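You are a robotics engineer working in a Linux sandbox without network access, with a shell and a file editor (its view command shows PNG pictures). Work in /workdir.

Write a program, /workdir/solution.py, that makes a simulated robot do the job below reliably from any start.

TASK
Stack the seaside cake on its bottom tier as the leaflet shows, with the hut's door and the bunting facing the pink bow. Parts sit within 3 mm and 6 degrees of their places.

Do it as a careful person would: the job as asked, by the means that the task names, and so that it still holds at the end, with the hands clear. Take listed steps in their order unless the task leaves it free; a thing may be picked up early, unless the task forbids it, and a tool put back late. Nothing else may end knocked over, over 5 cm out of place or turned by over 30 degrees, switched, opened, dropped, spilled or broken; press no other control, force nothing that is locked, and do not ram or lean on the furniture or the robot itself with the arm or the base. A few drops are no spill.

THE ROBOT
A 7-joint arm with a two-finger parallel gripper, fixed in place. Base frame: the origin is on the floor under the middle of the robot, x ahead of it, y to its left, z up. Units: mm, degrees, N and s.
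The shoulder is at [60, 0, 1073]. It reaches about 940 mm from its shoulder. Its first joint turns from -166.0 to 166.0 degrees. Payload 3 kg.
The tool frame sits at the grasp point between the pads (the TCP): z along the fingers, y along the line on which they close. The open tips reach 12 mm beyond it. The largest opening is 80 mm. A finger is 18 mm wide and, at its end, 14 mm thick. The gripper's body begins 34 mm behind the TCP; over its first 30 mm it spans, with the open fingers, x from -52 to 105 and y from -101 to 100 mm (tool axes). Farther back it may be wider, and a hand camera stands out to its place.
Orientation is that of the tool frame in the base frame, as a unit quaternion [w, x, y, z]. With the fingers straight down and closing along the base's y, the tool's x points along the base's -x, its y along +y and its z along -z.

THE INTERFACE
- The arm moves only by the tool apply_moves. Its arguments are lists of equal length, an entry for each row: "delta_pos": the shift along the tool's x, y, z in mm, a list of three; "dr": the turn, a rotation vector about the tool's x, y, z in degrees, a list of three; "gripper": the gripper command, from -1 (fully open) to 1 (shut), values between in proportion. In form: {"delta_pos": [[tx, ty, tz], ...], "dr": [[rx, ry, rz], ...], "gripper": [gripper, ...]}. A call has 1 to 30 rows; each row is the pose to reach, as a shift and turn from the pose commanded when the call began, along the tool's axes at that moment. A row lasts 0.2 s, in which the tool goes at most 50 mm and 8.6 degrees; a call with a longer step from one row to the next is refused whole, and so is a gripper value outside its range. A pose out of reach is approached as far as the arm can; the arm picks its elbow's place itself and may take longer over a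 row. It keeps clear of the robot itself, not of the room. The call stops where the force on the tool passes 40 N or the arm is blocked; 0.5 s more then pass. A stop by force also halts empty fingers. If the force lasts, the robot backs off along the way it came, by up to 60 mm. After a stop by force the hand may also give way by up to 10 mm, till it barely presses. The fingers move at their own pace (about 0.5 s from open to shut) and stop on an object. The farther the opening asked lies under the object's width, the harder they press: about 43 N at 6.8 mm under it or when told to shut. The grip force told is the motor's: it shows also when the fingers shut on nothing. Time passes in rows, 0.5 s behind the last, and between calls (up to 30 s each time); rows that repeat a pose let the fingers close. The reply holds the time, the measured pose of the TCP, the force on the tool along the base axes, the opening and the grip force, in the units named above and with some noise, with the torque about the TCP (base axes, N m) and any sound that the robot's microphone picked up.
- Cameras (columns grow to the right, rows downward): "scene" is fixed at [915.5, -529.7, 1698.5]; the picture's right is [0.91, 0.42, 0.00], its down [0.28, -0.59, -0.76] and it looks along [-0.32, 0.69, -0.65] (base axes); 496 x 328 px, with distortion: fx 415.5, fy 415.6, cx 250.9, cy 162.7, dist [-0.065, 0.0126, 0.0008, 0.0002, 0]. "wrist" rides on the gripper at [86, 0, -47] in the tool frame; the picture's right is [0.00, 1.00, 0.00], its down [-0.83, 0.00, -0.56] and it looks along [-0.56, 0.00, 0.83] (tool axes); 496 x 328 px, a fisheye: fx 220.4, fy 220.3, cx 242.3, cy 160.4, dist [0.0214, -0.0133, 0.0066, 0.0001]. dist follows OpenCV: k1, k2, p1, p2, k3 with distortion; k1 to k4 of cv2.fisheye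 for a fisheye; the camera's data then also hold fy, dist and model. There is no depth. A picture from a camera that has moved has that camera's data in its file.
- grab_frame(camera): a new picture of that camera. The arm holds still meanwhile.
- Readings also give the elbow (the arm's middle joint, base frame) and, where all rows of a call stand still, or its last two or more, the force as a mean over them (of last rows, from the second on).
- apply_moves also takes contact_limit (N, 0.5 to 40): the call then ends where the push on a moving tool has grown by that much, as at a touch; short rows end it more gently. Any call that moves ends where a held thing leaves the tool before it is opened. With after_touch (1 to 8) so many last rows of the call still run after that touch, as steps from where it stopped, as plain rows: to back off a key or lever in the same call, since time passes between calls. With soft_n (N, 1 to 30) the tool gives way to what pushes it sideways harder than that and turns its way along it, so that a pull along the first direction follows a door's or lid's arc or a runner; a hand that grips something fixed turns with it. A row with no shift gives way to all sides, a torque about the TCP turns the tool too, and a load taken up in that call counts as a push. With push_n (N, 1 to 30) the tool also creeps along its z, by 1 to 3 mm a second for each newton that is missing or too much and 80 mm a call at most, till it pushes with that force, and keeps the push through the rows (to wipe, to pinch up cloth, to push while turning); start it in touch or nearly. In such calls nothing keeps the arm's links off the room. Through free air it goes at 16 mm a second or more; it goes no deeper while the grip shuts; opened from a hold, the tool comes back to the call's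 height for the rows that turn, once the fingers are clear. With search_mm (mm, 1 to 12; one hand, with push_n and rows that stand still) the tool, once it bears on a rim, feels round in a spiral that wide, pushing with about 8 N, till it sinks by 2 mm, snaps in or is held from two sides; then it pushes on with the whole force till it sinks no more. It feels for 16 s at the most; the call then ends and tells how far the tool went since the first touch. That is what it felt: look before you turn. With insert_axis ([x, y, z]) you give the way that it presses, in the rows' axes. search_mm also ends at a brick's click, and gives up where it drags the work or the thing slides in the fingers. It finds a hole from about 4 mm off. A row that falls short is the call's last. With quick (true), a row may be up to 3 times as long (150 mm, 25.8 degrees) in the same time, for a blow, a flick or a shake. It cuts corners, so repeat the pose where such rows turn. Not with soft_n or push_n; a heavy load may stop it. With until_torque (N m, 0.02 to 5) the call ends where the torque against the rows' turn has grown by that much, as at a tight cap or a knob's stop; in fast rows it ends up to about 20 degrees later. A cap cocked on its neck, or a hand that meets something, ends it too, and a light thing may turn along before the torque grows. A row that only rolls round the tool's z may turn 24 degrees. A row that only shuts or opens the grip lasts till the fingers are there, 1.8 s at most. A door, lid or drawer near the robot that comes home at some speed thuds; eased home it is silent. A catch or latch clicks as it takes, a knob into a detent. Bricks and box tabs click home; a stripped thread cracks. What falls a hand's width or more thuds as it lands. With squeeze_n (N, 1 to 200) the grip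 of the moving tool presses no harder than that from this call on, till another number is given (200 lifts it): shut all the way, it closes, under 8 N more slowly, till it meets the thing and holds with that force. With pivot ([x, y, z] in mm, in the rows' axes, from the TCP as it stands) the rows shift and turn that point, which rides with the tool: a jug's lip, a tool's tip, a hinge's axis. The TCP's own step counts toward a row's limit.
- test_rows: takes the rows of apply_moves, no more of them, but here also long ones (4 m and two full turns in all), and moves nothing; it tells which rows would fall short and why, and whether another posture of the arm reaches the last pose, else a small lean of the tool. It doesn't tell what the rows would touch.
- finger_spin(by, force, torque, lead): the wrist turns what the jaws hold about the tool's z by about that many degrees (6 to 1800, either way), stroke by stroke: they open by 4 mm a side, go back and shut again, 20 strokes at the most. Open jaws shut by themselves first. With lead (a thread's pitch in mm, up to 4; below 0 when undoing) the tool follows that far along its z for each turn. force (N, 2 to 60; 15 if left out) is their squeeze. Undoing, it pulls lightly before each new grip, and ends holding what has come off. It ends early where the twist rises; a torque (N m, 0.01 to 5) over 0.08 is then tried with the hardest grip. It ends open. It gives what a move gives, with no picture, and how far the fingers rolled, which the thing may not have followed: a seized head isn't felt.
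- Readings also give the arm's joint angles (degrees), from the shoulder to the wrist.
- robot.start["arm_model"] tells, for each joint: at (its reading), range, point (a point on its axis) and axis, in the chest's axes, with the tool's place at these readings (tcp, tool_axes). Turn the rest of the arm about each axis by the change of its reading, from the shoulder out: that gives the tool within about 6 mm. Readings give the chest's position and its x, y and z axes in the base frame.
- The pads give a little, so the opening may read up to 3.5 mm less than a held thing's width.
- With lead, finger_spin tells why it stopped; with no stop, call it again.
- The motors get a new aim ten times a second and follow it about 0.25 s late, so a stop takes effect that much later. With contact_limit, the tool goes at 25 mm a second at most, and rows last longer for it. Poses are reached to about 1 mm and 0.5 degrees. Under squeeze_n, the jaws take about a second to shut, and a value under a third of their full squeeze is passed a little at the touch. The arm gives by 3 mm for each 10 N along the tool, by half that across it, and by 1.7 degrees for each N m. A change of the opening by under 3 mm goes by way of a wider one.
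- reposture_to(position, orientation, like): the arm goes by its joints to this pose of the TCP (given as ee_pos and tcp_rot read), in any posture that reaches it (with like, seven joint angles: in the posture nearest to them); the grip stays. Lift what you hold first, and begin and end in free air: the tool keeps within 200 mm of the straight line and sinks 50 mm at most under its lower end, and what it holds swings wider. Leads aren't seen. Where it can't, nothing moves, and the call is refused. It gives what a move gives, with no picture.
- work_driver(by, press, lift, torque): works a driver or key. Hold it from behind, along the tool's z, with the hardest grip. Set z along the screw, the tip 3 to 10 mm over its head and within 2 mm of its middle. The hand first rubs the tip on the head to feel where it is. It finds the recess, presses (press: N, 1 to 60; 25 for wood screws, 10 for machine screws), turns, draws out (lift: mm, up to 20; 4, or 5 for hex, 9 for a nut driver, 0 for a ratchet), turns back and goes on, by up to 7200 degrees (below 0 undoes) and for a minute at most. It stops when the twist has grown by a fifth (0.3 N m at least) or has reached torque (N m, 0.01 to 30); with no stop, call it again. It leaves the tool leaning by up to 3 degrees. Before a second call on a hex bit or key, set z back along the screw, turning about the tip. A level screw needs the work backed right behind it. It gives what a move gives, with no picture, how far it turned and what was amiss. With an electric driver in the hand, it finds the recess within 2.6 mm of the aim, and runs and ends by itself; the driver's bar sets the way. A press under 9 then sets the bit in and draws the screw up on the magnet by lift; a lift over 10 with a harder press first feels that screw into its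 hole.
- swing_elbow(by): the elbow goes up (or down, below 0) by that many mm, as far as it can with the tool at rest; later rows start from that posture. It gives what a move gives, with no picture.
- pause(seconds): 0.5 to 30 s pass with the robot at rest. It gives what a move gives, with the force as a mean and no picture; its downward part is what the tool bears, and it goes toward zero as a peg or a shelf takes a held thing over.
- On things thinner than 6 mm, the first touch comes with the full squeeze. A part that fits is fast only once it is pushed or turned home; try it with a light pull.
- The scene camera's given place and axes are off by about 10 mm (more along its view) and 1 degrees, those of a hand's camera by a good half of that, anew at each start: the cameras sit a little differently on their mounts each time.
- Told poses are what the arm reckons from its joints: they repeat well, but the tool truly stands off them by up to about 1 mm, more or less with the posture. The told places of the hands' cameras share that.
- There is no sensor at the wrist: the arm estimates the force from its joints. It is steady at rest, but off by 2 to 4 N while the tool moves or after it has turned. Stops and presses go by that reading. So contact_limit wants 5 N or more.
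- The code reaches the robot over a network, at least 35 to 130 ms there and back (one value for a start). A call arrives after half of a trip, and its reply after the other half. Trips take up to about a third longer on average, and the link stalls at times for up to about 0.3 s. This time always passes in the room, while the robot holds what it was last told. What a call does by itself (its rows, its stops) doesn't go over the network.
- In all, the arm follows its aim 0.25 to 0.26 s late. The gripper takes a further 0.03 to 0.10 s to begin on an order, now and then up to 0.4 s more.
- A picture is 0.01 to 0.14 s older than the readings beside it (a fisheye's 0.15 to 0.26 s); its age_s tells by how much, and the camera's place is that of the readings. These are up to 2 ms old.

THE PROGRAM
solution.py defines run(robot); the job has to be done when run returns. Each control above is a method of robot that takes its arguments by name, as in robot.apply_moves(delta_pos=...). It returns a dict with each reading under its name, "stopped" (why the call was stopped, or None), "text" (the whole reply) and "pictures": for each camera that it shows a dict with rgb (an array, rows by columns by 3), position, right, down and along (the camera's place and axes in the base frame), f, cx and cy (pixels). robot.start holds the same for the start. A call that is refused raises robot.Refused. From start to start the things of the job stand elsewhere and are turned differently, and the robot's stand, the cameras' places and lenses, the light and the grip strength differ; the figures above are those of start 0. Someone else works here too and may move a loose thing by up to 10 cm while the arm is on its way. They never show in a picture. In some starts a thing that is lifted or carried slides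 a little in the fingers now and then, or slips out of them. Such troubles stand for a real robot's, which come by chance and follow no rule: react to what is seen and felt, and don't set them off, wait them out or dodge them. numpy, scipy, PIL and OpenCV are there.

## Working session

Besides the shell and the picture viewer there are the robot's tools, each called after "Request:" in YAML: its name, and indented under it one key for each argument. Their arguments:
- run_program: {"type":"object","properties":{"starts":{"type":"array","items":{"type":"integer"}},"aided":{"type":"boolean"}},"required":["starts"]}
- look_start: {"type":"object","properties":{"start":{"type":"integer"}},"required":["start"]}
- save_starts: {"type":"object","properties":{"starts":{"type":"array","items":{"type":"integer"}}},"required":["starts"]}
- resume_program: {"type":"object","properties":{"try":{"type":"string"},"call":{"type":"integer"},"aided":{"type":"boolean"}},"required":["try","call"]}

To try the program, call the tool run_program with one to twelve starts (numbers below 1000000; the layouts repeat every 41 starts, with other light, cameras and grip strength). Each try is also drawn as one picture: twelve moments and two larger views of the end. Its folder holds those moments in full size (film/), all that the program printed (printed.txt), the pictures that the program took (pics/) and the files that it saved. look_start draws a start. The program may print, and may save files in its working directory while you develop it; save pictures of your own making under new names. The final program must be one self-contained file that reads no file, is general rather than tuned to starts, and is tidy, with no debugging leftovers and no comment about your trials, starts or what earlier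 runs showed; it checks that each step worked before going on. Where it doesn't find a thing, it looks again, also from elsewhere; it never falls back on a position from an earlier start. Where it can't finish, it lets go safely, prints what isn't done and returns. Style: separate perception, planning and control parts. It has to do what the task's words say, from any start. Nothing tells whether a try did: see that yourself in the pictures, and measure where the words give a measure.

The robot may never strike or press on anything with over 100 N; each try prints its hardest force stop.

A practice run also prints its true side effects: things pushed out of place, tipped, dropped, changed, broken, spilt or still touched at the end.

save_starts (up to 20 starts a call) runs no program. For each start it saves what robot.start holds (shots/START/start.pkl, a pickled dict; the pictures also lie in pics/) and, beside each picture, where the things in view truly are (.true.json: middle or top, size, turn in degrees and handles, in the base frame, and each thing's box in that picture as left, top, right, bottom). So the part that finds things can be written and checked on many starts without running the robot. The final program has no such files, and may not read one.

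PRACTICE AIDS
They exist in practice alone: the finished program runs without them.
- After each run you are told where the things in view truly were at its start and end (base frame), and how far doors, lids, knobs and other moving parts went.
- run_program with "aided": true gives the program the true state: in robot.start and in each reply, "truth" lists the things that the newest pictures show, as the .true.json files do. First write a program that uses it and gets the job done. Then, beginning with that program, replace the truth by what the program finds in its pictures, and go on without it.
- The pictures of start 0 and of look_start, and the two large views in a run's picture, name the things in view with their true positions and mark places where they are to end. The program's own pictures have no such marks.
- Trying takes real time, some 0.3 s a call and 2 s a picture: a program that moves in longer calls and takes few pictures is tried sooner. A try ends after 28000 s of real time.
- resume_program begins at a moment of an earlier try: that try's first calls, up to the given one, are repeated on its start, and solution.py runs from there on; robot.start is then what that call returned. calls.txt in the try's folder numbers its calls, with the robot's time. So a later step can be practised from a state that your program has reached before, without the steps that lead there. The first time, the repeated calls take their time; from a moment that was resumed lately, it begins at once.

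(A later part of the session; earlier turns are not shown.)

```bash
cd /workdir; cat src/d_view.py src/e_search.py
```

```text
# ----------------------------------------------------------------------------
# Perception: pictures, and shapes fitted to them
# ----------------------------------------------------------------------------

class Optics:
    """What has been learnt about the hand camera: its true seat and its colour cast."""

    def __init__(self):
        self.correction = np.eye(4)
        self.cast = np.zeros(2)


class View:
    """A hand camera's picture, with the tool's pose and opening when it was taken."""

    def __init__(self, picture, tool, opening, optics):
        self.tool, self.opening, self.optics = tool, opening, optics
        self.told = shift(*picture["position"])
        axes = np.stack([picture["right"], picture["down"], picture["along"]], axis=1)
        self.told[:3, :3] = Rotation.from_matrix(axes).as_matrix()
        self.focal = np.array([picture["f"], picture["fy"]])
        self.middle = np.array([picture["cx"], picture["cy"]])
        self.dist = np.array(picture["dist"], float)
        rgb = picture["rgb"].astype(np.float32)
        red, green, blue = cv2.split(rgb)
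        self.tones = cv2.merge([(red + green + blue) / 3, 0.7 * (red - green), 0.7 * (blue - green)])
        logs = np.log(cv2.GaussianBlur(rgb, (0, 0), 0.8) + 6)
        self.chroma = logs[..., [0, 2]] - logs[..., [1]]
        self.usable = self._usable()

    @property
    def pose(self):
        return self.told @ self.optics.correction

    @property
    def eye(self):
        return self.pose[:3, 3]

    def _usable(self):
        """Pixels inside the lens's image circle."""
        rows, columns = np.indices(self.tones.shape[:2])
        inside = np.hypot(columns - self.middle[0], rows - self.middle[1]) < 0.95 * self.tones.shape[1] / 2
        return cv2.erode(inside.astype(np.float32), np.ones((5, 5)), borderValue=0)

    def project(self, points, camera=None):
        camera = self.pose if camera is None else camera
        local = (points - camera[:3, 3]) @ camera[:3, :3]
        off = np.hypot(local[..., 0], local[..., 1]) + 1e-9
        angle = np.minimum(np.arctan2(off, local[..., 2]), 1.5)
        bent = angle * np.polyval(np.r_[self.dist[::-1], 1], angle ** 2)
        return self.middle + self.focal * local[..., :2] * (bent / off)[..., None]

    def rays(self, pixels):
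        plane = (pixels - self.middle) / self.focal
        bent = np.linalg.norm(plane, axis=-1, keepdims=True) + 1e-9
        angle = bent
        for _ in range(4):
            angle = bent / np.polyval(np.r_[self.dist[::-1], 1], angle ** 2)
        return np.concatenate([plane / bent * np.sin(angle), np.cos(angle)], -1) @ self.pose[:3, :3].T

    def on_plane(self, pixels, height):
        """Where the pixels' rays meet a level plane; rays that hardly fall are left out."""
        rays = self.rays(pixels)
        rays = rays[rays[:, 2] < -0.25]
        return self.eye + rays * (height - self.eye[2]) / rays[:, 2:]

    def colours(self):
        """For each pixel, the logarithm of the chance of each of COLOURS."""
        chroma, chances = (self.chroma - self.optics.cast).astype(np.float32), []
        for *pure, faded, spread in COLOURS.values():
            pure = np.float32(pure)
            share = np.clip(chroma @ pure / (pure @ pure + 1e-6), faded, 1)
            gaps = cv2.magnitude(chroma[..., 0] - share * pure[0], chroma[..., 1] - share * pure[1]) / spread
            chances.append(1 / (1 + gaps ** 2 / 4) ** 2)
        chances = np.stack(chances, -1)
        return np.log(chances / chances.sum(-1, keepdims=True) + 0.06)

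    def index(self, pixels):
        height, width = self.usable.shape
        whole = np.rint(pixels).astype(int)
        return np.clip(whole[..., 1], 0, height - 1), np.clip(whole[..., 0], 0, width - 1)

    def cast_rays(self, rays, screens):
        """How far the rays go till they meet the fingers or the (shape, pose) screens, and the colours they meet."""
        depths, colours = np.full(len(rays), np.inf), np.full(len(rays), -1)
        fingers = [(FINGER, self.tool @ turn(Z, side) @ shift(y=self.opening / 2)) for side in (0, 180)]
        for shape, pose in [*fingers, *screens]:
            eye, local = (self.eye - pose[:3, 3]) @ pose[:3, :3], rays @ pose[:3, :3]
            for solid in shape.solids:
                hits = solid.hits(eye, local)
                colours[hits < depths] = solid.colour
                depths = np.minimum(depths, hits)
        return depths, colours

    def sees(self, points, screens):
        """Which points are in the picture and not hidden."""
        depths, _ = self.cast_rays(unit(points - self.eye), screens)
        return (self.usable[self.index(self.project(points))] > 0) & (depths > np.linalg.norm(points - self.eye, axis=1) - 0.5)


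class Outline:
    """The edges that a shape should show in a view, and the picture's edges across each of them."""

    def __init__(self, shape, pose, view, screens, reach, drawn_only=False):
        self.view = view
        rays = unit(shape.edge_points - carry(inverse(pose), view.eye[None]))
        first, second = np.sum(rays * shape.first, axis=1), np.sum(rays * shape.second, axis=1)
        shown = (first * second < 0) | (shape.sharp & (np.minimum(first, second) < -0.1))
        shown = np.flatnonzero(shown & shape.drawn if drawn_only else shown)
        shown = shown[view.sees(carry(pose, shape.edge_points[shown]), [(shape, pose), *screens])]
        tangents = np.where(shape.sharp[:, None], shape.tangents, unit(np.cross(shape.first + shape.second, rays)))
        self.points = shape.edge_points[shown]
        self.pixels = view.project(carry(pose, self.points))
        along = view.project(carry(pose, self.points + 0.1 * tangents[shown])) - self.pixels
        self.weights = shape.edge_weights[shown] * np.minimum(np.linalg.norm(along, axis=1) * 10 * shape.step / 3, 1)
        self.normals = unit(along) @ np.array([[0, 1], [-1, 0]])
        facing = shape.first * np.abs(second)[:, None] + shape.second * np.abs(first)[:, None]
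        outside = view.project(carry(pose, self.points + 0.1 * facing[shown])) - self.pixels
        self.outwards = np.sign(np.sum(outside * self.normals, axis=1)) * (first * second < 0)[shown]
        if len(shown):
            self._find_edges(unit(along), reach)

    def _find_edges(self, along, reach):
        steps = np.arange(-reach - 2, reach + 2.1, 0.5)
        line = self.pixels[:, None] + steps[:, None] * self.normals[:, None]
        profile = sum(cv2.remap(self.view.tones, (line + side * along[:, None]).astype(np.float32), None,
                                cv2.INTER_LINEAR, borderMode=cv2.BORDER_REPLICATE) for side in (-1, 0, 1)) / 3
        slope = (profile[:, 3:-1] - profile[:, 1:-3] + profile[:, 4:] - profile[:, :-4]) / 3
        size = np.linalg.norm(slope, axis=2)
        before, here, after = size[:, :-2], size[:, 1:-1], size[:, 2:]
        peak = (here > before) & (here >= after)
        self.offsets = steps[3:-3] + 0.25 * (before - after) / np.minimum(before - 2 * here + after, -1e-6) * peak
        floor = 2.5 + 0.025 * profile[:, 3:-3, 0]
        self.strengths = peak * here ** 3 / (here ** 3 + floor ** 3)

    def misses(self, pose):
        """How far across its edge each point has moved at another pose, in pixels."""
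        return np.sum((self.view.project(carry(pose, self.points)) - self.pixels) * self.normals, axis=1)

    def match(self, misses, blur):
        """How well each point sits on an edge, and where that edge is."""
        votes = self.strengths * np.exp(-0.5 * ((self.offsets - misses[:, None]) / blur) ** 2)
        total = votes.sum(1)
        return total, (votes * self.offsets).sum(1) / (total + 1e-9)


def outlines(shape, pose, views, screens, reach, drawn_only=False):
    found = [Outline(shape, pose, view, screens, reach, drawn_only) for view in views]
    return [outline for outline in found if len(outline.points)]


def edge_support(shape, pose, views, screens=(), drawn_only=False):
    """The share of the shape's visible edges that the pictures show in the right place."""
    found = outlines(shape, pose, views, screens, 2, drawn_only)
    hits = sum(line.weights @ np.minimum(line.match(np.zeros(len(line.points)), 0.8)[0], 1) for line in found)
    return hits / (sum(line.weights.sum() for line in found) + 3)


def fit(shape, pose, views, freedom, screens=(), frame=None, blurs=(4, 2.5, 1.5, 1, 0.7), expected=None):
    """Moves a shape until its edges lie on those of the pictures.

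    freedom: how far it may plausibly be from the expected pose, along and about the axes of the frame
    (by default the base's axes at the shape's middle). blurs: the search's width in pixels, stage by stage.
    """
    expected = pose if expected is None else expected
    frame = shift(*carry(expected, shape.centre[None])[0]) if frame is None else frame
    local = inverse(frame) @ expected
    state = np.r_[difference(frame, pose @ inverse(local)), 0]
    stiffness = np.diag(1 / np.square([*freedom, 0.3]))  # the last unknown: how much the blur swells the outline
    for blur in blurs:
        found = outlines(shape, frame @ nudge(state[:6]) @ local, views, screens, int(2.5 * blur + 1.5))
        for _ in range(3):
            probes = [frame @ nudge(state[:6] + 0.01 * step) @ local for step in np.vstack([np.zeros(6), np.eye(6)])]
            normal, gradient = stiffness.copy(), -stiffness @ state
            for line in found:
                misses, *moved = [line.misses(probe) for probe in probes]
                slopes = np.vstack([(np.array(moved) - misses) / 0.01, line.outwards])
                misses = misses + state[6] * line.outwards
                total, targets = line.match(misses, blur)
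                weights = line.weights * total / (total + 0.25) / max(1.0, blur / 2) ** 2
                normal += (slopes * weights) @ slopes.T
                gradient += (slopes * weights) @ (targets - misses)
            state = state + np.linalg.solve(normal, gradient)
    return frame @ nudge(state[:6]) @ local


def tier_from_holes(view):
    """The bottom tier's pose, but for quarter turns, from its four holes round a fifth; None if it isn't shown."""
    grey = view.tones[..., 0]
    dark = (grey < 0.68 * cv2.morphologyEx(grey, cv2.MORPH_CLOSE, np.ones((35, 35)))) & (view.usable > 0)
    _, _, stats, middles = cv2.connectedComponentsWithStats(dark.astype(np.uint8))
    width, height, area = stats[:, 2:].T
    spots = view.on_plane(middles[(area >= 4) & (area < 900) & (area > 0.45 * width * height)], view.eye[2] - 1)
    spots = (spots - view.eye) @ (1, 1j, 0)
    spread, found = np.hypot(*PILLAR_HOLES[0]), []
    for centre, corner in itertools.permutations(spots, 2):
        arm = corner - centre
        if 100 < spread / abs(arm) < 650 and 0 <= np.angle(arm) < 1.7:
            gaps = np.abs(centre + arm * 1j ** np.arange(4)[:, None] - spots)
            if gaps.min(1).max() < 0.15 * abs(arm):
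                corners = spots[gaps.argmin(1)]
                centre, arm = corners.mean(), np.mean(corners / 1j ** np.arange(4))
                top = view.eye + np.array([centre.real, centre.imag, -1]) * spread / abs(arm)
                pose = shift(*top - TIER_TOP * Z) @ turn(Z, np.angle(arm, deg=True) - 45)
                pose = fit(TIER.shape, pose, [view], (5, 5, 10, 2, 2, 3), blurs=(2.5, 1.5, 1, 0.7))
                found.append((edge_support(TIER.shape, pose, [view]), pose))
    support, pose = max(found, key=lambda pair: pair[0], default=(0, None))
    return pose if support > 0.45 else None


def tier_front(views, pose):
    """The tier's pose turned by quarters so that the ball's hole and the pink bow are where they belong."""
    def signs(turned):
        hole = carry(turned, np.vstack([[*BALL_HOLE, TIER_TOP], circle(7, (*BALL_HOLE, TIER_TOP), 8)]))
        bow, total = carry(turned, box(range(-20, 21, 4), (-93,), range(10, 31, 4))), 0
        for view in views:
            if view.sees(hole, []).all():
                grey = view.tones[view.index(view.project(hole))][:, 0]
                total += 1 - grey[0] / np.median(grey[1:])
            seen = bow[view.sees(bow, [(TIER.shape, turned)])]
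            total += np.sum(view.colours()[view.index(view.project(seen))][:, COLOUR_INDEX["pink"]] > -1) / len(bow)
        return total

    return max((pose @ turn(Z, angle) for angle in (0, 90, 180, 270)), key=signs)


def calibrate(views, sightings):
    """Finds the camera's true seat from sightings of the tier; returns the tier's pose and the scatter in pixels."""
    holes = np.array([(x, y, TIER_TOP) for x, y in [(0, 0), *PILLAR_HOLES]])
    first = shift(*sightings[0][:3, 3]) @ turn(Z, heading(sightings[0][:3, 0]))
    pixels = [view.project(carry(nearest_turn(pose, first, 90), holes)) for view, pose in zip(views, sightings)]

    def tier_at(state):
        return first @ shift(*state[6:9]) @ turn(Z, state[9])

    def misses(state):
        points = carry(tier_at(state), holes)
        rows = [view.project(points, view.told @ nudge(state[:6])) - seen for view, seen in zip(views, pixels)]
        return np.r_[np.ravel(rows), 0.3 * state[:6] / (6, 6, 10, 0.6, 0.6, 0.6)]

    result = least_squares(misses, np.zeros(10), loss="soft_l1", f_scale=0.5)
    views[0].optics.correction = nudge(result.x[:6])
    return tier_at(result.x), result.fun[:-6].std()


def colour_cast(views, sightings):
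    """The hue that the white icing has in the pictures."""
    icing = [view.chroma[view.index(view.project(carry(pose, circle(25, TIER_TOP * Z))))]
             for view, pose in zip(views, sightings)]
    return np.median(np.vstack(icing), axis=0)


def table_outline(views, tier):
    """The outline of the table top that the tier stands on."""
    ticks = np.arange(-1200, 1201, 15)
    places = box(ticks, ticks, (0,)) + tier[:3, 3]
    votes = np.zeros(len(places))
    for view in views:
        pixels = view.index(view.project(places))
        votes += (view.colours()[pixels][:, COLOUR_INDEX["table"]] > -0.5) * view.usable[pixels]
    mask = cv2.morphologyEx((votes > 0).astype(np.uint8).reshape(len(ticks), -1), cv2.MORPH_OPEN, np.ones((3, 3)))
    labels = cv2.connectedComponents(mask)[1].ravel()
    around = labels[(labels > 0) & (np.linalg.norm(places - tier[:3, 3], axis=1) < 250)]
    return ConvexHull(places[labels == np.bincount(around).argmax(), :2])


class Evidence:
    """How much better each colour would explain each pixel of a view than the table and the known things do."""

    def __init__(self, view, scene, screens):
        self.view = view
        height, width = view.usable.shape
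        self.rays = view.rays(box(np.arange(0.5, height, 2), np.arange(0.5, width, 2), (0,))[:, 1::-1])
        depths, colours = view.cast_rays(self.rays, screens)
        bare = np.isinf(depths)
        self.depths = np.where(bare, (scene.table - view.eye[2]) / np.minimum(self.rays[:, 2], -0.01), depths)
        colours[bare & (scene.beyond_table(view.eye + self.rays * self.depths[:, None]) < -5)] = COLOUR_INDEX["table"]
        colours, trust = (np.kron(a.reshape(height // 2, -1), np.ones((2, 2), a.dtype))
                          for a in (colours, np.where(bare, 1, 0.6)))
        logs = view.colours()
        pale = logs[..., [COLOUR_INDEX[name] for name in ("white", "table", "foam", "wood")]].max(-1)
        known = np.where(colours < 0, pale, np.take_along_axis(logs, colours[..., None], -1)[..., 0])
        gains = (logs - known[..., None]) * view.usable[..., None]
        self.gains = np.where(gains > 0, gains * trust[..., None], gains * (colours >= 0)[..., None])

    def rate(self, shape, poses, count):
        """For each pose: the gain over the shape's silhouette, the gain left over just round it, and its size."""
        points, colours = carry(poses, shape.skin[:count]), shape.skin_colours[:count]
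        distances = np.linalg.norm(points - self.view.eye, axis=-1)
        normals = shape.skin_normals[:count] @ np.swapaxes(poses[:, :3, :3], 1, 2)
        pixels, middles = self.view.project(points), self.view.project(carry(poses, shape.centre[None]))
        rows, columns = self.view.index(pixels)
        shown = distances < self.depths[rows // 2 * (self.gains.shape[1] // 2) + columns // 2] + 8
        areas = np.maximum(np.sum(normals * (self.view.eye - points), -1) / distances, 0) * (400 / distances) ** 2
        areas *= shown * self.view.usable[rows, columns]
        inner = self.gains[rows, columns, colours]
        outer = self.gains[(*self.view.index(middles + 1.3 * (pixels - middles)), colours)]
        beyond = 1.3 ** 2 * np.maximum(outer, 0) - np.maximum(inner, 0)
        return np.mean(areas * inner, 1), np.mean(areas * beyond, 1), areas.mean(1)

    def spots(self, colour, heights, random):
        """Places at these heights over what is known, drawn where that colour is unexplained."""
        gains = cv2.blur(self.gains[::2, ::2, colour], (2, 2)).ravel()
        chances = np.maximum(gains - 1, 0) ** 2 * (self.rays[:, 2] < -0.25) + 1e-9
        picks = random.choice(len(chances), len(heights), p=chances / chances.sum())
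        return self.view.eye + self.rays[picks] * (self.depths[picks] + heights / self.rays[picks, 2])[:, None]


def likeness(shape, poses, evidence, count=400):
    """For each pose, how much of the views the shape explains there, and how well its colours agree."""
    gains, beyond, sizes = np.sum([each.rate(shape, poses, count) for each in evidence], axis=0)
    gains = gains - np.maximum(beyond, 0)
    return gains, gains / (sizes + 0.03)


def dropped(shape, poses, relief, sunk=0.0):
    """The poses, each raised or lowered until the shape rests on what is under it, or has sunk that far into it."""
    points = carry(poses, np.vstack([shape.corners[::len(shape.corners) // 60 + 1], shape.skin[:60]]))
    floors = points[..., 2].min(1, keepdims=True)
    gaps = relief.gaps(points) + np.maximum(floors + sunk - points[..., 2], 0)
    poses = poses.copy()
    poses[:, 2, 3] -= np.minimum(gaps.min(1), floors[:, 0] - relief.table)
    return poses


def guesses(shape, up, evidence, count, random):
    """Poses with that side up, each of which puts some vivid point of the shape on a pixel of its colour."""
    rest = swing(up, Z)
    upper = shape.skin_normals @ up > -0.3
    vivid = upper & (shape.skin_colours != COLOUR_INDEX["white"])
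    picks = random.choice(np.flatnonzero(vivid if vivid.mean() > 0.1 else upper), count)
    poses = nudges(np.outer(random.uniform(0, 360, count), np.r_[0, 0, 0, Z])) @ rest
    anchors = np.einsum("nij,nj->ni", poses[:, :3, :3], shape.skin[picks])
    heights = anchors[:, 2] - carry(rest, shape.corners)[:, 2].min()
    sources = random.integers(len(evidence), size=count)
    for source, colour in set(zip(sources, shape.skin_colours[picks])):
        these = (sources == source) & (shape.skin_colours[picks] == colour)
        poses[these, :3, 3] = evidence[source].spots(colour, heights[these], random) - anchors[these]
    return poses


def climb(shape, poses, evidence, relief, sunk, random):
    """Slides and turns resting poses at random, keeping what explains the views better; the best come first."""
    for scale, count in zip(np.geomspace(1, 0.1, 9), np.geomspace(100, 400, 9).astype(int)):
        steps = random.normal(0, scale, (len(poses), 12, 6)) * (shape.radius / 4, shape.radius / 4, 0, 0, 0, 25)
        steps[:, 0] = 0
        middles = nudges(np.c_[carry(poses, shape.centre[None])[:, 0], np.zeros((len(poses), 3))])[:, None]
        trials = middles @ nudges(steps.reshape(-1, 6)).reshape(-1, 12, 4, 4) @ inverse(middles) @ poses[:, None]
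        trials = dropped(shape, trials.reshape(-1, 4, 4), relief, sunk)
        gains = likeness(shape, trials, evidence, count)[0].reshape(-1, 12)
        poses = trials.reshape(-1, 12, 4, 4)[np.arange(len(poses)), gains.argmax(1)]
        poses = poses[np.argsort(-gains.max(1))[:max(3, len(poses) * 3 // 4)]]
    return poses


def search(kind, evidence, relief):
    """Resting poses at which the kind's colours best explain the views."""
    random, shape, found = np.random.default_rng(0), kind.shape, []
    rests = [([Z], 0), ([Z], kind.peg), (kind.lying, 0)] if kind.peg else [([Z], 0)]
    for ups, sunk in rests:
        starts = []
        for up in ups:
            poses = dropped(shape, guesses(shape, up, evidence, 1500 // min(len(ups), 5), random), relief, sunk)
            starts.extend(poses[np.argsort(-likeness(shape, poses, evidence, 80)[0])[:max(16 // len(ups), 5)]])
        if starts:
            found.extend(climb(shape, np.array(starts), evidence, relief, sunk, random)[:3])
    return found


def best_turn(shape, pose, views, screens, turns):
    """The pose turned about its own z so that the marks on the shape match best."""
    return max((pose @ turn(Z, angle) for angle in turns),
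               key=lambda turned: edge_support(shape, turned, views, screens, drawn_only=True))


class Scene:
    """What is known of the table and the things on it."""

    def __init__(self, tier_pose, outline):
        self.tier = Thing(TIER, tier_pose)
        self.table, self.outline = tier_pose[2, 3], outline
        self.things = [self.tier]

    def all(self, kind):
        return [thing for thing in self.things if thing.kind is kind]

    def present(self, *without):
        return [thing for thing in self.things if thing.pose is not None and thing not in without]

    def screens(self, *without):
        return [(thing.kind.shape, thing.pose) for thing in self.present(*without)]

    def relief(self, *without):
        return Relief(self.table, self.present(*without))

    def beyond_table(self, points):
        return (points[:, :2] @ self.outline.equations[:, :2].T + self.outline.equations[:, 2]).max(1)

    def support(self, thing, views, pose=None):
        return edge_support(thing.kind.shape, thing.pose if pose is None else pose, views, self.screens(thing))

    def fitted(self, thing, views, freedom, pose=None, **options):
        pose = thing.pose if pose is None else pose
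        return fit(thing.kind.shape, pose, views, freedom, self.screens(thing), **options)

    def refined(self, thing, views, pose):
        """The pose fitted as closely as the way in which the thing rests allows."""
        kind = thing.kind
        stands = angle_between(pose[:3, 2], Z) < 1 and abs(pose[2, 3] - self.table) < 1.5
        if stands:
            pose = shift(*pose[:2, 3], self.table) @ turn(Z, heading(pose[:3, 0]))
        reach, tilt = max(5, kind.shape.radius / 12), 0.05 if stands else kind.wobble
        freedom = (reach, reach, 0.05 if stands else 1.5, tilt, tilt, 10)
        pose = self.fitted(thing, views, freedom, pose, blurs=(6, 4, 2.5, 1.5, 1, 0.7))
        if kind in (PLATE, TOP_TIER):
            pose = best_turn(kind.shape, pose, views, self.screens(thing), np.arange(0, kind.period, 3.75))
            pose = self.fitted(thing, views, freedom, pose, blurs=(2.5, 1.5, 1, 0.7))
        return pose

    def sockets(self, thing):
        """The poses at which the blocks could hold the thing."""
        places = [block.pose @ local for block in self.present() for kind, local in block.kind.sockets if kind is thing.kind]
        return [place for place in places
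                if all(np.linalg.norm(other.pose[:3, 3] - place[:3, 3]) > 10 for other in self.present(thing))]

    def locate(self, thing, views):
        """Looks for the thing in the views and tells whether it was found; if so, it is given its new pose."""
        shape, screens = thing.kind.shape, self.screens(thing)
        evidence = [Evidence(view, self, screens) for view in views]
        known = [] if thing.pose is None else [thing.pose]
        for source in (lambda: self.sockets(thing), lambda: known + search(thing.kind, evidence, self.relief(thing))):
            rough = np.array(source()).reshape(-1, 4, 4)
            best = np.argsort(-likeness(shape, rough, evidence)[0])[:4] if len(rough) else []
            found = []
            for pose in (self.refined(thing, views, rough[i]) for i in best):
                (gain,), (agreement,) = likeness(shape, pose[None], evidence)
                support = self.support(thing, views, pose)
                if support > 0.42 and agreement > 0.3:
                    found.append((gain * (0.5 + support), pose))
            if found:
                thing.pose = max(found, key=lambda pair: pair[0])[1]
                return True
        return False

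    def gone_from(self, thing, views):
        """Whether one of the views plainly shows that the thing is no longer where it was."""
        shape = thing.kind.shape
        points, colours = carry(thing.pose, shape.skin[:150]), np.unique(shape.skin_colours)
        for view in views:
            facing = np.sum(shape.skin_normals[:150] @ thing.pose[:3, :3].T * unit(view.eye - points), axis=1) > 0.5
            seen = facing & view.sees(points, self.screens(thing))
            near = np.linalg.norm(thing.middle - view.eye) < (260 if thing.kind is ARCH else 650)
            if near and seen.sum() > 0.6 * facing.sum():
                logs = view.colours()[view.index(view.project(points[seen]))]
                if np.mean(logs[:, colours].max(1) > -1.2) < 0.4:
                    return True
        return False
```

```bash
cd /workdir; cat src/f_plan.py src/g_arm.py
```

```text
# ----------------------------------------------------------------------------
# Planning: postures, clearance, routes and grasps
# ----------------------------------------------------------------------------

class Kinematics:
    """The arm's joints as the robot describes them; works on stacks of postures."""

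    def __init__(self, start):
        model = start["arm_model"]
        chest = shift(*start["chest position"])
        chest[:3, :3] = np.array(start["chest axes"]).T
        self.zero = np.array(model["at"])
        self.low, self.high = np.array(model["range"]).T + [[10], [-10]]
        self.low[3:6], self.high[4] = (42, -110, 12), 110  # no stretched elbow, no straight or flipped wrist
        self.points = carry(chest, np.array(model["point"]))
        self.axes = unit(np.array(model["axis"]) @ chest[:3, :3].T)
        tool = shift(*model["tcp"])
        tool[:3, :3] = Rotation.from_matrix(np.array(model["tool_axes"]).T).as_matrix()
        self.tool = chest @ tool
        self.shoulder = self.points[0]

    def forward(self, joints):
        """Tool poses, and a point on each joint's axis and that axis."""
        count = len(joints)
        rot, pos = np.tile(np.eye(3), (count, 1, 1)), np.zeros((count, 3))
        points, axes = np.empty((count, 7, 3)), np.empty((count, 7, 3))
        angles = np.radians(joints - self.zero)[:, :, None, None]
        for i, (point, axis) in enumerate(zip(self.points, self.axes)):
            points[:, i], axes[:, i] = rot @ point + pos, rot @ axis
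            cross = np.cross(np.eye(3), axis)
            rot = rot @ (np.eye(3) + np.sin(angles[:, i]) * cross + (1 - np.cos(angles[:, i])) * cross @ cross)
            pos = points[:, i] - rot @ point
        links = np.tile(np.eye(4), (count, 1, 1))
        links[:, :3, :3], links[:, :3, 3] = rot, pos
        return links @ self.tool, points, axes

    def _first_guess(self, poses):
        joints = np.tile([0.0, 15, 0, 95, 0, 70, 0], (len(poses), 1))
        joints[:, 0] = heading((poses[:, :3, 3] - 200 * poses[:, :3, 2] - self.shoulder).T)
        across = np.einsum("nij,ni->jn", self.forward(joints)[0][:, :3, :3], poses[:, :3, 0])
        joints[:, 6] = heading(across)
        return joints

    def solve(self, poses, seeds=None):
        """Postures with the elbow up (or near the seeds), and how many degrees each has to spare."""
        joints = self._first_guess(poses) if seeds is None else np.array(seeds, float)
        free, busy = [0, 1, 3, 4, 5, 6], np.arange(len(poses))
        for _ in range(30):
            tools, points, axes = self.forward(joints[busy])
            turns = Rotation.from_matrix(poses[busy, :3, :3] @ np.swapaxes(tools[:, :3, :3], 1, 2)).as_rotvec()
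            misses = np.c_[(poses[busy, :3, 3] - tools[:, :3, 3]) / 300, turns]
            slopes = np.concatenate([np.cross(axes, tools[:, None, :3, 3] - points) / 300, axes], -1)[:, free]
            steps = np.linalg.solve(slopes @ np.swapaxes(slopes, 1, 2) + 1e-3 * np.eye(6), slopes @ misses[..., None])
            steps = np.degrees(steps[..., 0])
            joints[np.ix_(busy, free)] += steps / np.maximum(1, np.abs(steps).max(1, keepdims=True) / 20)
            joints[:, 3] = np.maximum(joints[:, 3], self.low[3] - 8)
            busy = busy[np.abs(misses).max(1) > 1e-4]
            if not len(busy):
                break
        if seeds is None:
            middle = (self.low[6] + self.high[6]) / 2
            joints[:, 6] = middle + wrap(joints[:, 6] - middle)
        spare = np.minimum(joints - self.low, self.high - joints).min(1)
        spare[busy] = -90
        return joints, spare


def shell(step, *clouds):
    """Points some step apart on the convex hull of the clouds, its corners among them."""
    hull = ConvexHull(np.vstack(clouds))
    faces = hull.points[hull.simplices]
    count = int(2 * np.ptp(hull.points, axis=0).max() / step)
    shares = np.array([(i, j, count - i - j) for i in range(count + 1) for j in range(count + 1 - i)]) / count
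    points = (shares @ faces).reshape(-1, 3)
    points = points[np.argsort(-np.linalg.norm(points - points.mean(0), axis=1))]
    return points[np.unique(points // step, axis=0, return_index=True)[1]]


# The hand in the tool's frame: body, box on its back, camera, the camera's stalk, handle and wrist.
HAND_POINTS = np.vstack([
    shell(7, box((-21, 21), (-99, 99), (-34,)), box((-23, 23), (-102, 102), (-44,)), box((-32, 32), (-104, 104), (-100,))),
    shell(7, box((-52, -28), (-17, 17), (-84, -45))), shell(7, box((72, 108), (-16, 16), (-88, -46))),
    shell(9, box((28,), (-7, 7), (-100, -82)), box((75,), (-7, 7), (-84, -66))),
    shell(12, box((-37, 37), (-90, 0), (-152, -108)), box((-10, 10), (104,), (-128, -100))),
    shell(12, circle(47, (0, 0, -102)), circle(47, (0, 0, -160)), circle(54, (0, 0, -175)), circle(54, (0, 0, -290)))])
FINGER_POINTS = np.vstack([shell(4, box((-9, 9), (0, 14), (-8, 12))),
                           shell(4, box((-9, 9), (6, 15), (-8,)), box((-11, 11), (12, 27), (-34, -25)))])
# The forearm from the wrist's middle, with z along it and y along the wrist's hinge.
FOREARM_POINTS = shell(14, sphere(58, (0, 0, 0)), sphere(54, (0, 80, 0)), sphere(62, (0, 0, -250)), sphere(62, (0, 0, -340)))
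MAST = np.array([-135.0, 175.0])  # the robot's own camera mast


def finger_points(opening):
    one = FINGER_POINTS + Y * opening / 2
    return np.vstack([one, one * (1, -1, 1)])


class Relief:
    """How high the table and the things on it reach, over a grid round the robot."""
    CELL, CELLS = 2.0, 1200

    def __init__(self, table, things):
        self.table, self.heights = table, np.full((self.CELLS, self.CELLS), table, np.float32)
        self._grown = {}
        for thing in things:
            for solid in thing.kind.shape.solids:
                self._add(solid, thing.pose)

    def _cells(self, points):
        return np.clip(np.rint(points[..., :2] / self.CELL).astype(int) + self.CELLS // 2, 0, self.CELLS - 1)

    def _add(self, solid, pose):
        cells = self._cells(carry(pose, solid.corners))
        window = tuple(slice(max(low - 1, 0), min(high + 2, self.CELLS)) for low, high in zip(cells.min(0), cells.max(0)))
        places = (np.moveaxis(np.mgrid[window], 0, -1) - self.CELLS // 2) * self.CELL
        planes = solid.planes @ inverse(pose)
        rise = np.where(np.abs(planes[:, 2]) < 1e-4, 1e-4, planes[:, 2])
        levels = -(places @ planes[:, :2].T + planes[:, 3] - 1.0) / rise
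        top, bottom = levels[..., rise > 0].min(-1), levels[..., rise < 0].max(-1)
        self.heights[window] = np.maximum(self.heights[window], np.where(top > bottom, top - 1.0, 0))

    def gaps(self, points, around=0.0):
        """How far the points are above all that stands within a distance of them."""
        if around not in self._grown:
            size = 2 * round(around / self.CELL) + 1
            self._grown[around] = cv2.dilate(self.heights, cv2.getStructuringElement(cv2.MORPH_ELLIPSE, (size, size)))
        cells = self._cells(points)
        return points[..., 2] - self._grown[around][cells[..., 0], cells[..., 1]]


@dataclass(eq=False)
class Seat:
    """A part's place in the cake, given in the frame of the base that bears it."""
    kind: Kind
    tier: Thing
    base: Thing
    local: np.ndarray
    filled: Thing = None

    @property
    def depth(self):
        return self.kind.peg

    @property
    def pose(self):
        return nearest_turn(self.base.pose, self.tier.pose, self.base.kind.period) @ self.local

    def poses(self):
        return [self.pose @ turn(Z, angle) for angle in np.arange(0, 360, self.kind.period)]

    def holds(self, thing):
        off = difference(self.pose, nearest_turn(thing.pose, self.pose, self.kind.period))
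        any_turn = self.kind in (BALL, PILLAR)
        return np.linalg.norm(off[:3]) < 4 and np.linalg.norm(off[3:5]) < 6 and (any_turn or abs(off[5]) < 5)


@dataclass(eq=False)
class Rest:
    """A place where a part can be left for a while, and how deep it sinks in there."""
    kind: Kind
    pose: np.ndarray
    depth: float
    base = None

    def poses(self):
        return [self.pose]


def recipe(scene):
    """The leaflet's places, in the order of its steps."""
    tier, (plate,), (top,) = scene.tier, scene.all(PLATE), scene.all(TOP_TIER)
    places = [(HUT, tier, shift(z=TIER_TOP - HUT.peg)), (BALL, tier, shift(*BALL_HOLE, TIER_TOP - BALL.peg)),
              *[(PILLAR, tier, shift(x, y, TIER_TOP - PILLAR.peg)) for x, y in PILLAR_HOLES],
              (PLATE, tier, shift(z=148.3)), (TOP_TIER, plate, shift(z=13.5)), (ARCH, top, shift(z=62.2 - ARCH.peg))]
    return [Seat(kind, tier, base, local) for kind, base, local in places]


def resting_places(scene, thing, shoulder):
    """Groups of rests for a part: first stood upright, then as it lies but near the robot and side on to it."""
    kind, tier, relief = thing.kind, scene.tier.pose, scene.relief(thing)
    ticks = np.arange(-600, 601, 60)
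    spots = box(ticks, ticks, (0,)) + tier[:3, 3]
    spots = spots[(scene.beyond_table(spots) < -100) & (relief.gaps(spots, kind.shape.radius + 15) > -3)]
    spots = spots[np.argsort(np.linalg.norm(spots - shoulder, axis=1) - 2 * relief.gaps(spots, 110))[:10]]
    stands = [(shift(*spot), 0) for spot in spots if kind is TOP_TIER]
    if kind in (HUT, BALL):
        holes = [tier @ shift(x, y, TIER_TOP - kind.peg) for x, y in PILLAR_HOLES]
        stands = [(hole, kind.peg) for hole in holes if relief.gaps(hole[:3, 3], 20) > -kind.peg - 3]
    groups = [[Rest(kind, pose @ turn(Z, angle), depth) for angle in range(0, 360, 15)] for pose, depth in stands]
    if carry(thing.pose, kind.shape.corners)[:, 2].min() < scene.table + 2.5:
        flat = turn(Z, -heading(thing.pose[:3, 2])) @ shift(*-thing.middle[:2]) @ thing.pose
        groups += [[Rest(kind, shift(*spot[:2]) @ turn(Z, heading(shoulder - spot) + angle) @ flat, 0)]
                   for spot in spots for angle in (-100, 100)]
    return groups


class Planner:
    APPROACH = 70.0

    def __init__(self, start):
        self.kinematics = Kinematics(start)

    def clear(self, joints, relief, opening, margin, load=None):
        """Which postures keep the hand, its load and the forearm a margin away from everything."""
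        tools, points, axes = self.kinematics.forward(joints)
        forearms = np.tile(np.eye(4), (len(joints), 1, 1))
        forearms[:, :3] = np.stack([np.cross(axes[:, 5], axes[:, 4]), axes[:, 5], axes[:, 4], points[:, 4]], -1)
        free = np.ones(len(joints), bool)
        for body in (carry(tools, HAND_POINTS[::40]), np.linspace(points[:, 3], points[:, 4], 8, axis=1)):
            free &= np.linalg.norm(body[..., :2] - MAST, axis=-1).min(1) > 90
        checks = [(tools, finger_points(opening), margin / 2 if margin < 20 else margin), (tools, HAND_POINTS, margin),
                  (forearms, FOREARM_POINTS, max(margin, 12))] + ([] if load is None else [(tools, load, margin)])
        for stride in (9, 1):
            for frames, body, room in checks:
                gaps = relief.gaps(carry(frames[free], body[::stride]), max(room, 4))
                free[free] = gaps.min(1, initial=np.inf) > room
        return free

    def rate(self, poses, relief, opening, moves=()):
        """A cost for working at each pose (infinite where it can't be done), and the postures.

        moves: pairs of a motion in the base frame and one in the tool's that must be possible from there too.
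        """
        joints, spare = self.kinematics.solve(poses)
        costs = np.zeros(len(poses))
        for before, after in [(np.eye(4), np.eye(4)), *moves]:
            live = np.flatnonzero(spare > 0)
            if len(live):
                moved, left = self.kinematics.solve(before @ poses[live] @ after, joints[live])
                spare[live] = np.where(self.clear(moved, relief, opening, 4), np.minimum(spare[live], left), -90)
        live = np.flatnonzero(spare > 0)
        for margin in (8, 14):
            costs[live] += 1.5 * ~self.clear(joints[live], relief, opening, margin)
        return np.where(spare > 0, costs + np.maximum(0, 20 - spare) / 8, np.inf), joints

    def viewpoint(self, poses, costs, relief):
        """The cheapest of these poses that is in reach and in free air, or None."""
        joints, spare = self.kinematics.solve(poses)
        costs = np.where((spare > 3) & self.clear(joints, relief, 80, 24), costs, np.inf)
        return poses[costs.argmin()] if np.isfinite(costs.min()) else None

    def overview(self, azimuth, reach, height, lean, relief):
        """A pose near the wished one, which is given by its azimuth, distance and height from the shoulder."""
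        changes = box(range(-12, 13, 4), (0, 60, 120), (0, 60, 120))
        poses = [tool_pose(self.kinematics.shoulder + out * turn(Z, aside)[:3, 0] + up * Z, aside, lean)
                 for aside, out, up in changes + (azimuth, reach, height)]
        return self.viewpoint(np.array(poses), np.abs(changes) @ (1 / 4, 1 / 50, 1 / 50), relief)

    def close_view(self, mount, target, wish, relief, screens):
        """A pose from which the camera has a clear sight of the target, near a wished (azimuth, lean, distance)."""
        changes = box(range(-60, 61, 12), range(-24, 25, 12), (0, 40, 90, 160))
        poses = np.array([tool_pose((0, 0, 0), azimuth, lean) for azimuth, lean, _ in changes + wish])
        cameras, distances = poses @ mount, changes[:, 2:] + wish[2]
        eyes = target - distances * cameras[:, :3, 2]
        poses[:, :3, 3] = eyes - cameras[:, :3, 3]
        hidden = np.mean([screens.gaps(np.linspace(target, eyes, 30)[3:], room).min(0) < 0 for room in (4, 16)], 0)
        return self.viewpoint(poses, np.abs(changes) @ (1 / 12, 1 / 12, 1 / 40) + 6 * hidden, relief)

    def placings(self, holds, seats, relief, width):
        """For each hold (the tool's pose in the part's frame): the least cost of seating it, the seat and the pose."""
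        kind = seats[0].kind
        options = [(seat, pose) for seat in seats for pose in seat.poses()]
        tools = np.array([pose for _, pose in options])[None] @ holds[:, None]
        moves = [(np.eye(4), shift(z=-45)), (shift(z=seats[0].depth + 30), np.eye(4))]
        if kind is PLATE and seats[0].base:
            moves += [(seats[0].pose @ turn(Z, angle) @ inverse(seats[0].pose), np.eye(4)) for angle in (-45, 45)]
        costs = self.rate(tools.reshape(-1, 4, 4), relief, width + 10, moves)[0].reshape(len(holds), -1)
        if seats[0].base:
            costs -= [np.linalg.norm(pose[:3, 3] - self.kinematics.shoulder) / 30 for _, pose in options]
        return [(row.min(), *options[row.argmin()]) for row in costs]

    def grasp(self, thing, seats, relief):
        """The best grip that serves both to take the thing and to seat it, or None."""
        spin = np.eye(4)
        if thing.kind is BALL:
            spin = shift(z=BALL_MIDDLE) @ swing(Z, thing.pose[2, :3]) @ shift(z=-BALL_MIDDLE)
        elif thing.kind in (PILLAR, TOP_TIER) and thing.tilt > 3:
            spin = turn(Z, heading(thing.pose[2, :2]))
        grips = [Grip(spin @ grip.pose, grip.width, grip.cost) for grip in thing.kind.grips]
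        holds = np.array([grip.pose for grip in grips])
        tools, leans = thing.pose @ holds, angle_between(holds[:, :3, 2], -Z)
        costs = [grip.cost for grip in grips] + leans / 10 + 20 * np.abs(tools[:, 2, 1]) + 10 * np.abs(holds[:, 2, 1])
        costs[(tools[:, 2, 2] > -0.3) | (np.abs(holds[:, 2, 1]) > 0.6)] = np.inf
        moves = [(np.eye(4), shift(z=-self.APPROACH)), (shift(z=45), np.eye(4))]
        for width in {grip.width for grip in grips}:
            these = np.flatnonzero(np.isfinite(costs) & [grip.width == width for grip in grips])
            if len(these):
                costs[these] += self.rate(tools[these], relief, width + 20, moves)[0]
        order = [i for i in np.argsort(costs) if np.isfinite(costs[i])]
        batch = max(2, 600 // sum(len(seat.poses()) for seat in seats))
        for first in range(0, len(order), batch):
            these = order[first:first + batch]
            rated = self.placings(np.array([grips[i].pose for i in these]), seats, relief, grips[these[0]].width)
            totals = costs[these] + [cost for cost, _, _ in rated]
            if np.isfinite(totals.min()):
                return grips[these[totals.argmin()]]
        return None

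    def transfer(self, scene, thing, seats):
        """A grip for the thing (or None), and the groups of places to try with it, one after another.

        Where no grip serves for the seats, it serves for a rest from which another grip does.
        """
        relief, rests = scene.relief(thing), resting_places(scene, thing, self.kinematics.shoulder)
        back = [Rest(thing.kind, thing.pose, max(0, -relief.gaps(carry(thing.pose, thing.kind.shape.corners)).min()))]
        if grip := self.grasp(thing, seats, relief):
            return grip, [seats, back, *rests]
        if self.grasp(thing, back, relief):
            for group in rests:
                grip = self.grasp(thing, group, relief)
                if grip and self.grasp(Thing(thing.kind, group[0].pose), seats, relief):
                    return grip, [group, back, *rests]
        return None, []

    def route(self, start, goal, relief, opening, load=None):
        """Postures from start to goal that rise as far as is needed to pass over things; None if there is no way."""
        ends = [self._exits(joints, relief, opening, load) for joints in (start, goal)]
        pairs = sorted(itertools.product(*ends), key=lambda pair: pair[0][0] + pair[1][0])
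        for (_, first), (_, second) in pairs:
            middle = self._between(first, second)
            if self.clear(middle, relief, opening, 20, load).all():
                return np.vstack([self._between(start, first), middle[1:], self._between(second, goal)[1:]])
        return None

    def _exits(self, joints, relief, opening, load):
        """Postures in free air above a posture, each with its distance."""
        tool = self.kinematics.forward(joints[None])[0][0]
        inwards = unit((self.kinematics.shoulder - tool[:3, 3]) * (1, 1, 0))
        offsets = [rise * (Z + pull * inwards) for rise in (0, 25, 50, 80, 120, 170, 230, 300) for pull in (0, 0.3, 0.8)]
        offsets = np.unique(offsets, axis=0)
        raised, spare = self.kinematics.solve(np.array([shift(*offset) @ tool for offset in offsets]),
                                              np.tile(joints, (len(offsets), 1)))
        usable = (spare > min(0, spare[np.argmin(offsets[:, 2])]) - 4) & self.clear(raised, relief, opening, 20, load)
        return [(np.linalg.norm(offset), posture) for offset, posture in zip(offsets[usable], raised[usable])
                if not offset[:2].any() or self.clear(self._between(joints, posture)[1:], relief, opening, 8, load).all()]

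    def _between(self, start, goal):
        """Postures along a straight way of the joints, some 20 mm or 4 degrees of the tool apart."""
        tools = self.kinematics.forward(np.linspace(start, goal, 9))[0]
        steps = np.array([difference(a, b) for a, b in zip(tools, tools[1:])])
        longest = max(np.linalg.norm(steps[:, :3], axis=1).max() / 22, np.linalg.norm(steps[:, 3:], axis=1).max() / 4)
        return np.linspace(start, goal, int(np.ceil(8 * longest - 0.01)) + 1)


# ----------------------------------------------------------------------------
# Control: the arm and its gripper
# ----------------------------------------------------------------------------

class Setback(Exception):
    """A step did not work; it may be tried again after a new look."""


class Arm:
    """Sends absolute poses as rows, and keeps track of the pose that the robot was last told."""
    ROWS, WIDEST, SQUEEZE = 30, 80.0, 20.0

    def __init__(self, robot):
        self.robot, self.reading = robot, robot.start
        self.aim, self.asked_opening = self.pose, self.WIDEST

    @property
    def pose(self):
        w, *vector = self.reading["tcp_rot"]
        pose = shift(*self.reading["ee_pos"])
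        pose[:3, :3] = Rotation.from_quat([*vector, w]).as_matrix()
        return pose

    @property
    def joints(self):
        return np.array(self.reading["joint angles"], float)

    @property
    def opening(self):
        return self.reading["gripper_width"]

    @property
    def stopped(self):
        return self.reading["stopped"]

    @property
    def empty(self):
        return self.opening < 1

    def follow(self, poses, **options):
        """Runs through the poses, a row each; tells whether it got to the end."""
        for first in range(0, len(poses), self.ROWS):
            chunk = poses[first:first + self.ROWS]
            rows = np.array([difference(self.aim, pose) for pose in chunk])
            self.reading = self.robot.apply_moves(
                delta_pos=rows[:, :3].tolist(), dr=rows[:, 3:].tolist(),
                gripper=[1 - 2 * self.asked_opening / self.WIDEST] * len(rows), **options)
            cut_short = self.stopped or any("out of reach" in key for key in self.reading)
            self.aim = self.pose if cut_short else chunk[-1]
            if cut_short:
                return False
        return True

    def slide(self, target, step=20.0, settle=0, **options):
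        """Moves in a straight line, by so many mm a row, and rests there for some rows."""
        way = difference(self.aim, target)
        count = int(max(np.linalg.norm(way[:3]) / step, np.linalg.norm(way[3:]) / min(8, step))) + 1
        return self.follow([self.aim @ nudge(way * k / count) for k in range(1, count + 1)] + [target] * settle, **options)

    def take_posture(self, target, joints):
        """Goes to the pose in the posture nearest to these joints; tells whether it is there."""
        x, y, z, w = Rotation.from_matrix(target[:3, :3]).as_quat()
        try:
            self.reading = self.robot.reposture_to(position=target[:3, 3].tolist(), orientation=[w, x, y, z],
                                                   like=joints.tolist())
        except self.robot.Refused:
            pass
        there = np.abs(difference(self.pose, target)).max() < 4
        self.aim = target if there else self.pose
        return there

    def line_up(self, target, point, tolerance):
        """Hops on the spot until a point that rides with the tool is level with where the target puts it."""
        wanted, slips = carry(target, point[None])[0], []
        for _ in range(7):
            aim = shift(*-np.mean(slips, axis=0)) @ target if slips else target
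            if not self.follow([shift(z=3) @ aim, aim, aim]):
                return False
            reached = carry(self.pose, point[None])[0]
            if np.linalg.norm((reached - wanted)[:2]) < tolerance:
                break
            slips.append((reached - carry(aim, point[None])[0]) * (1, 1, 0))
        return True

    def press(self, depth, force):
        """Goes straight down, by this depth at most, until it meets the force; tells whether it met it."""
        top = self.aim
        if self.slide(shift(z=-depth) @ top, 2, contact_limit=force):
            return False
        self.aim = shift(z=self.pose[2, 3] - top[2, 3]) @ top
        return True

    def set_jaws(self, opening):
        self.asked_opening = min(opening, self.WIDEST)
        self.follow([self.aim] * (2 if opening else 5), squeeze_n=self.SQUEEZE)

    def picture(self):
        return self.robot.grab_frame(camera="wrist")["pictures"]["wrist"]
```

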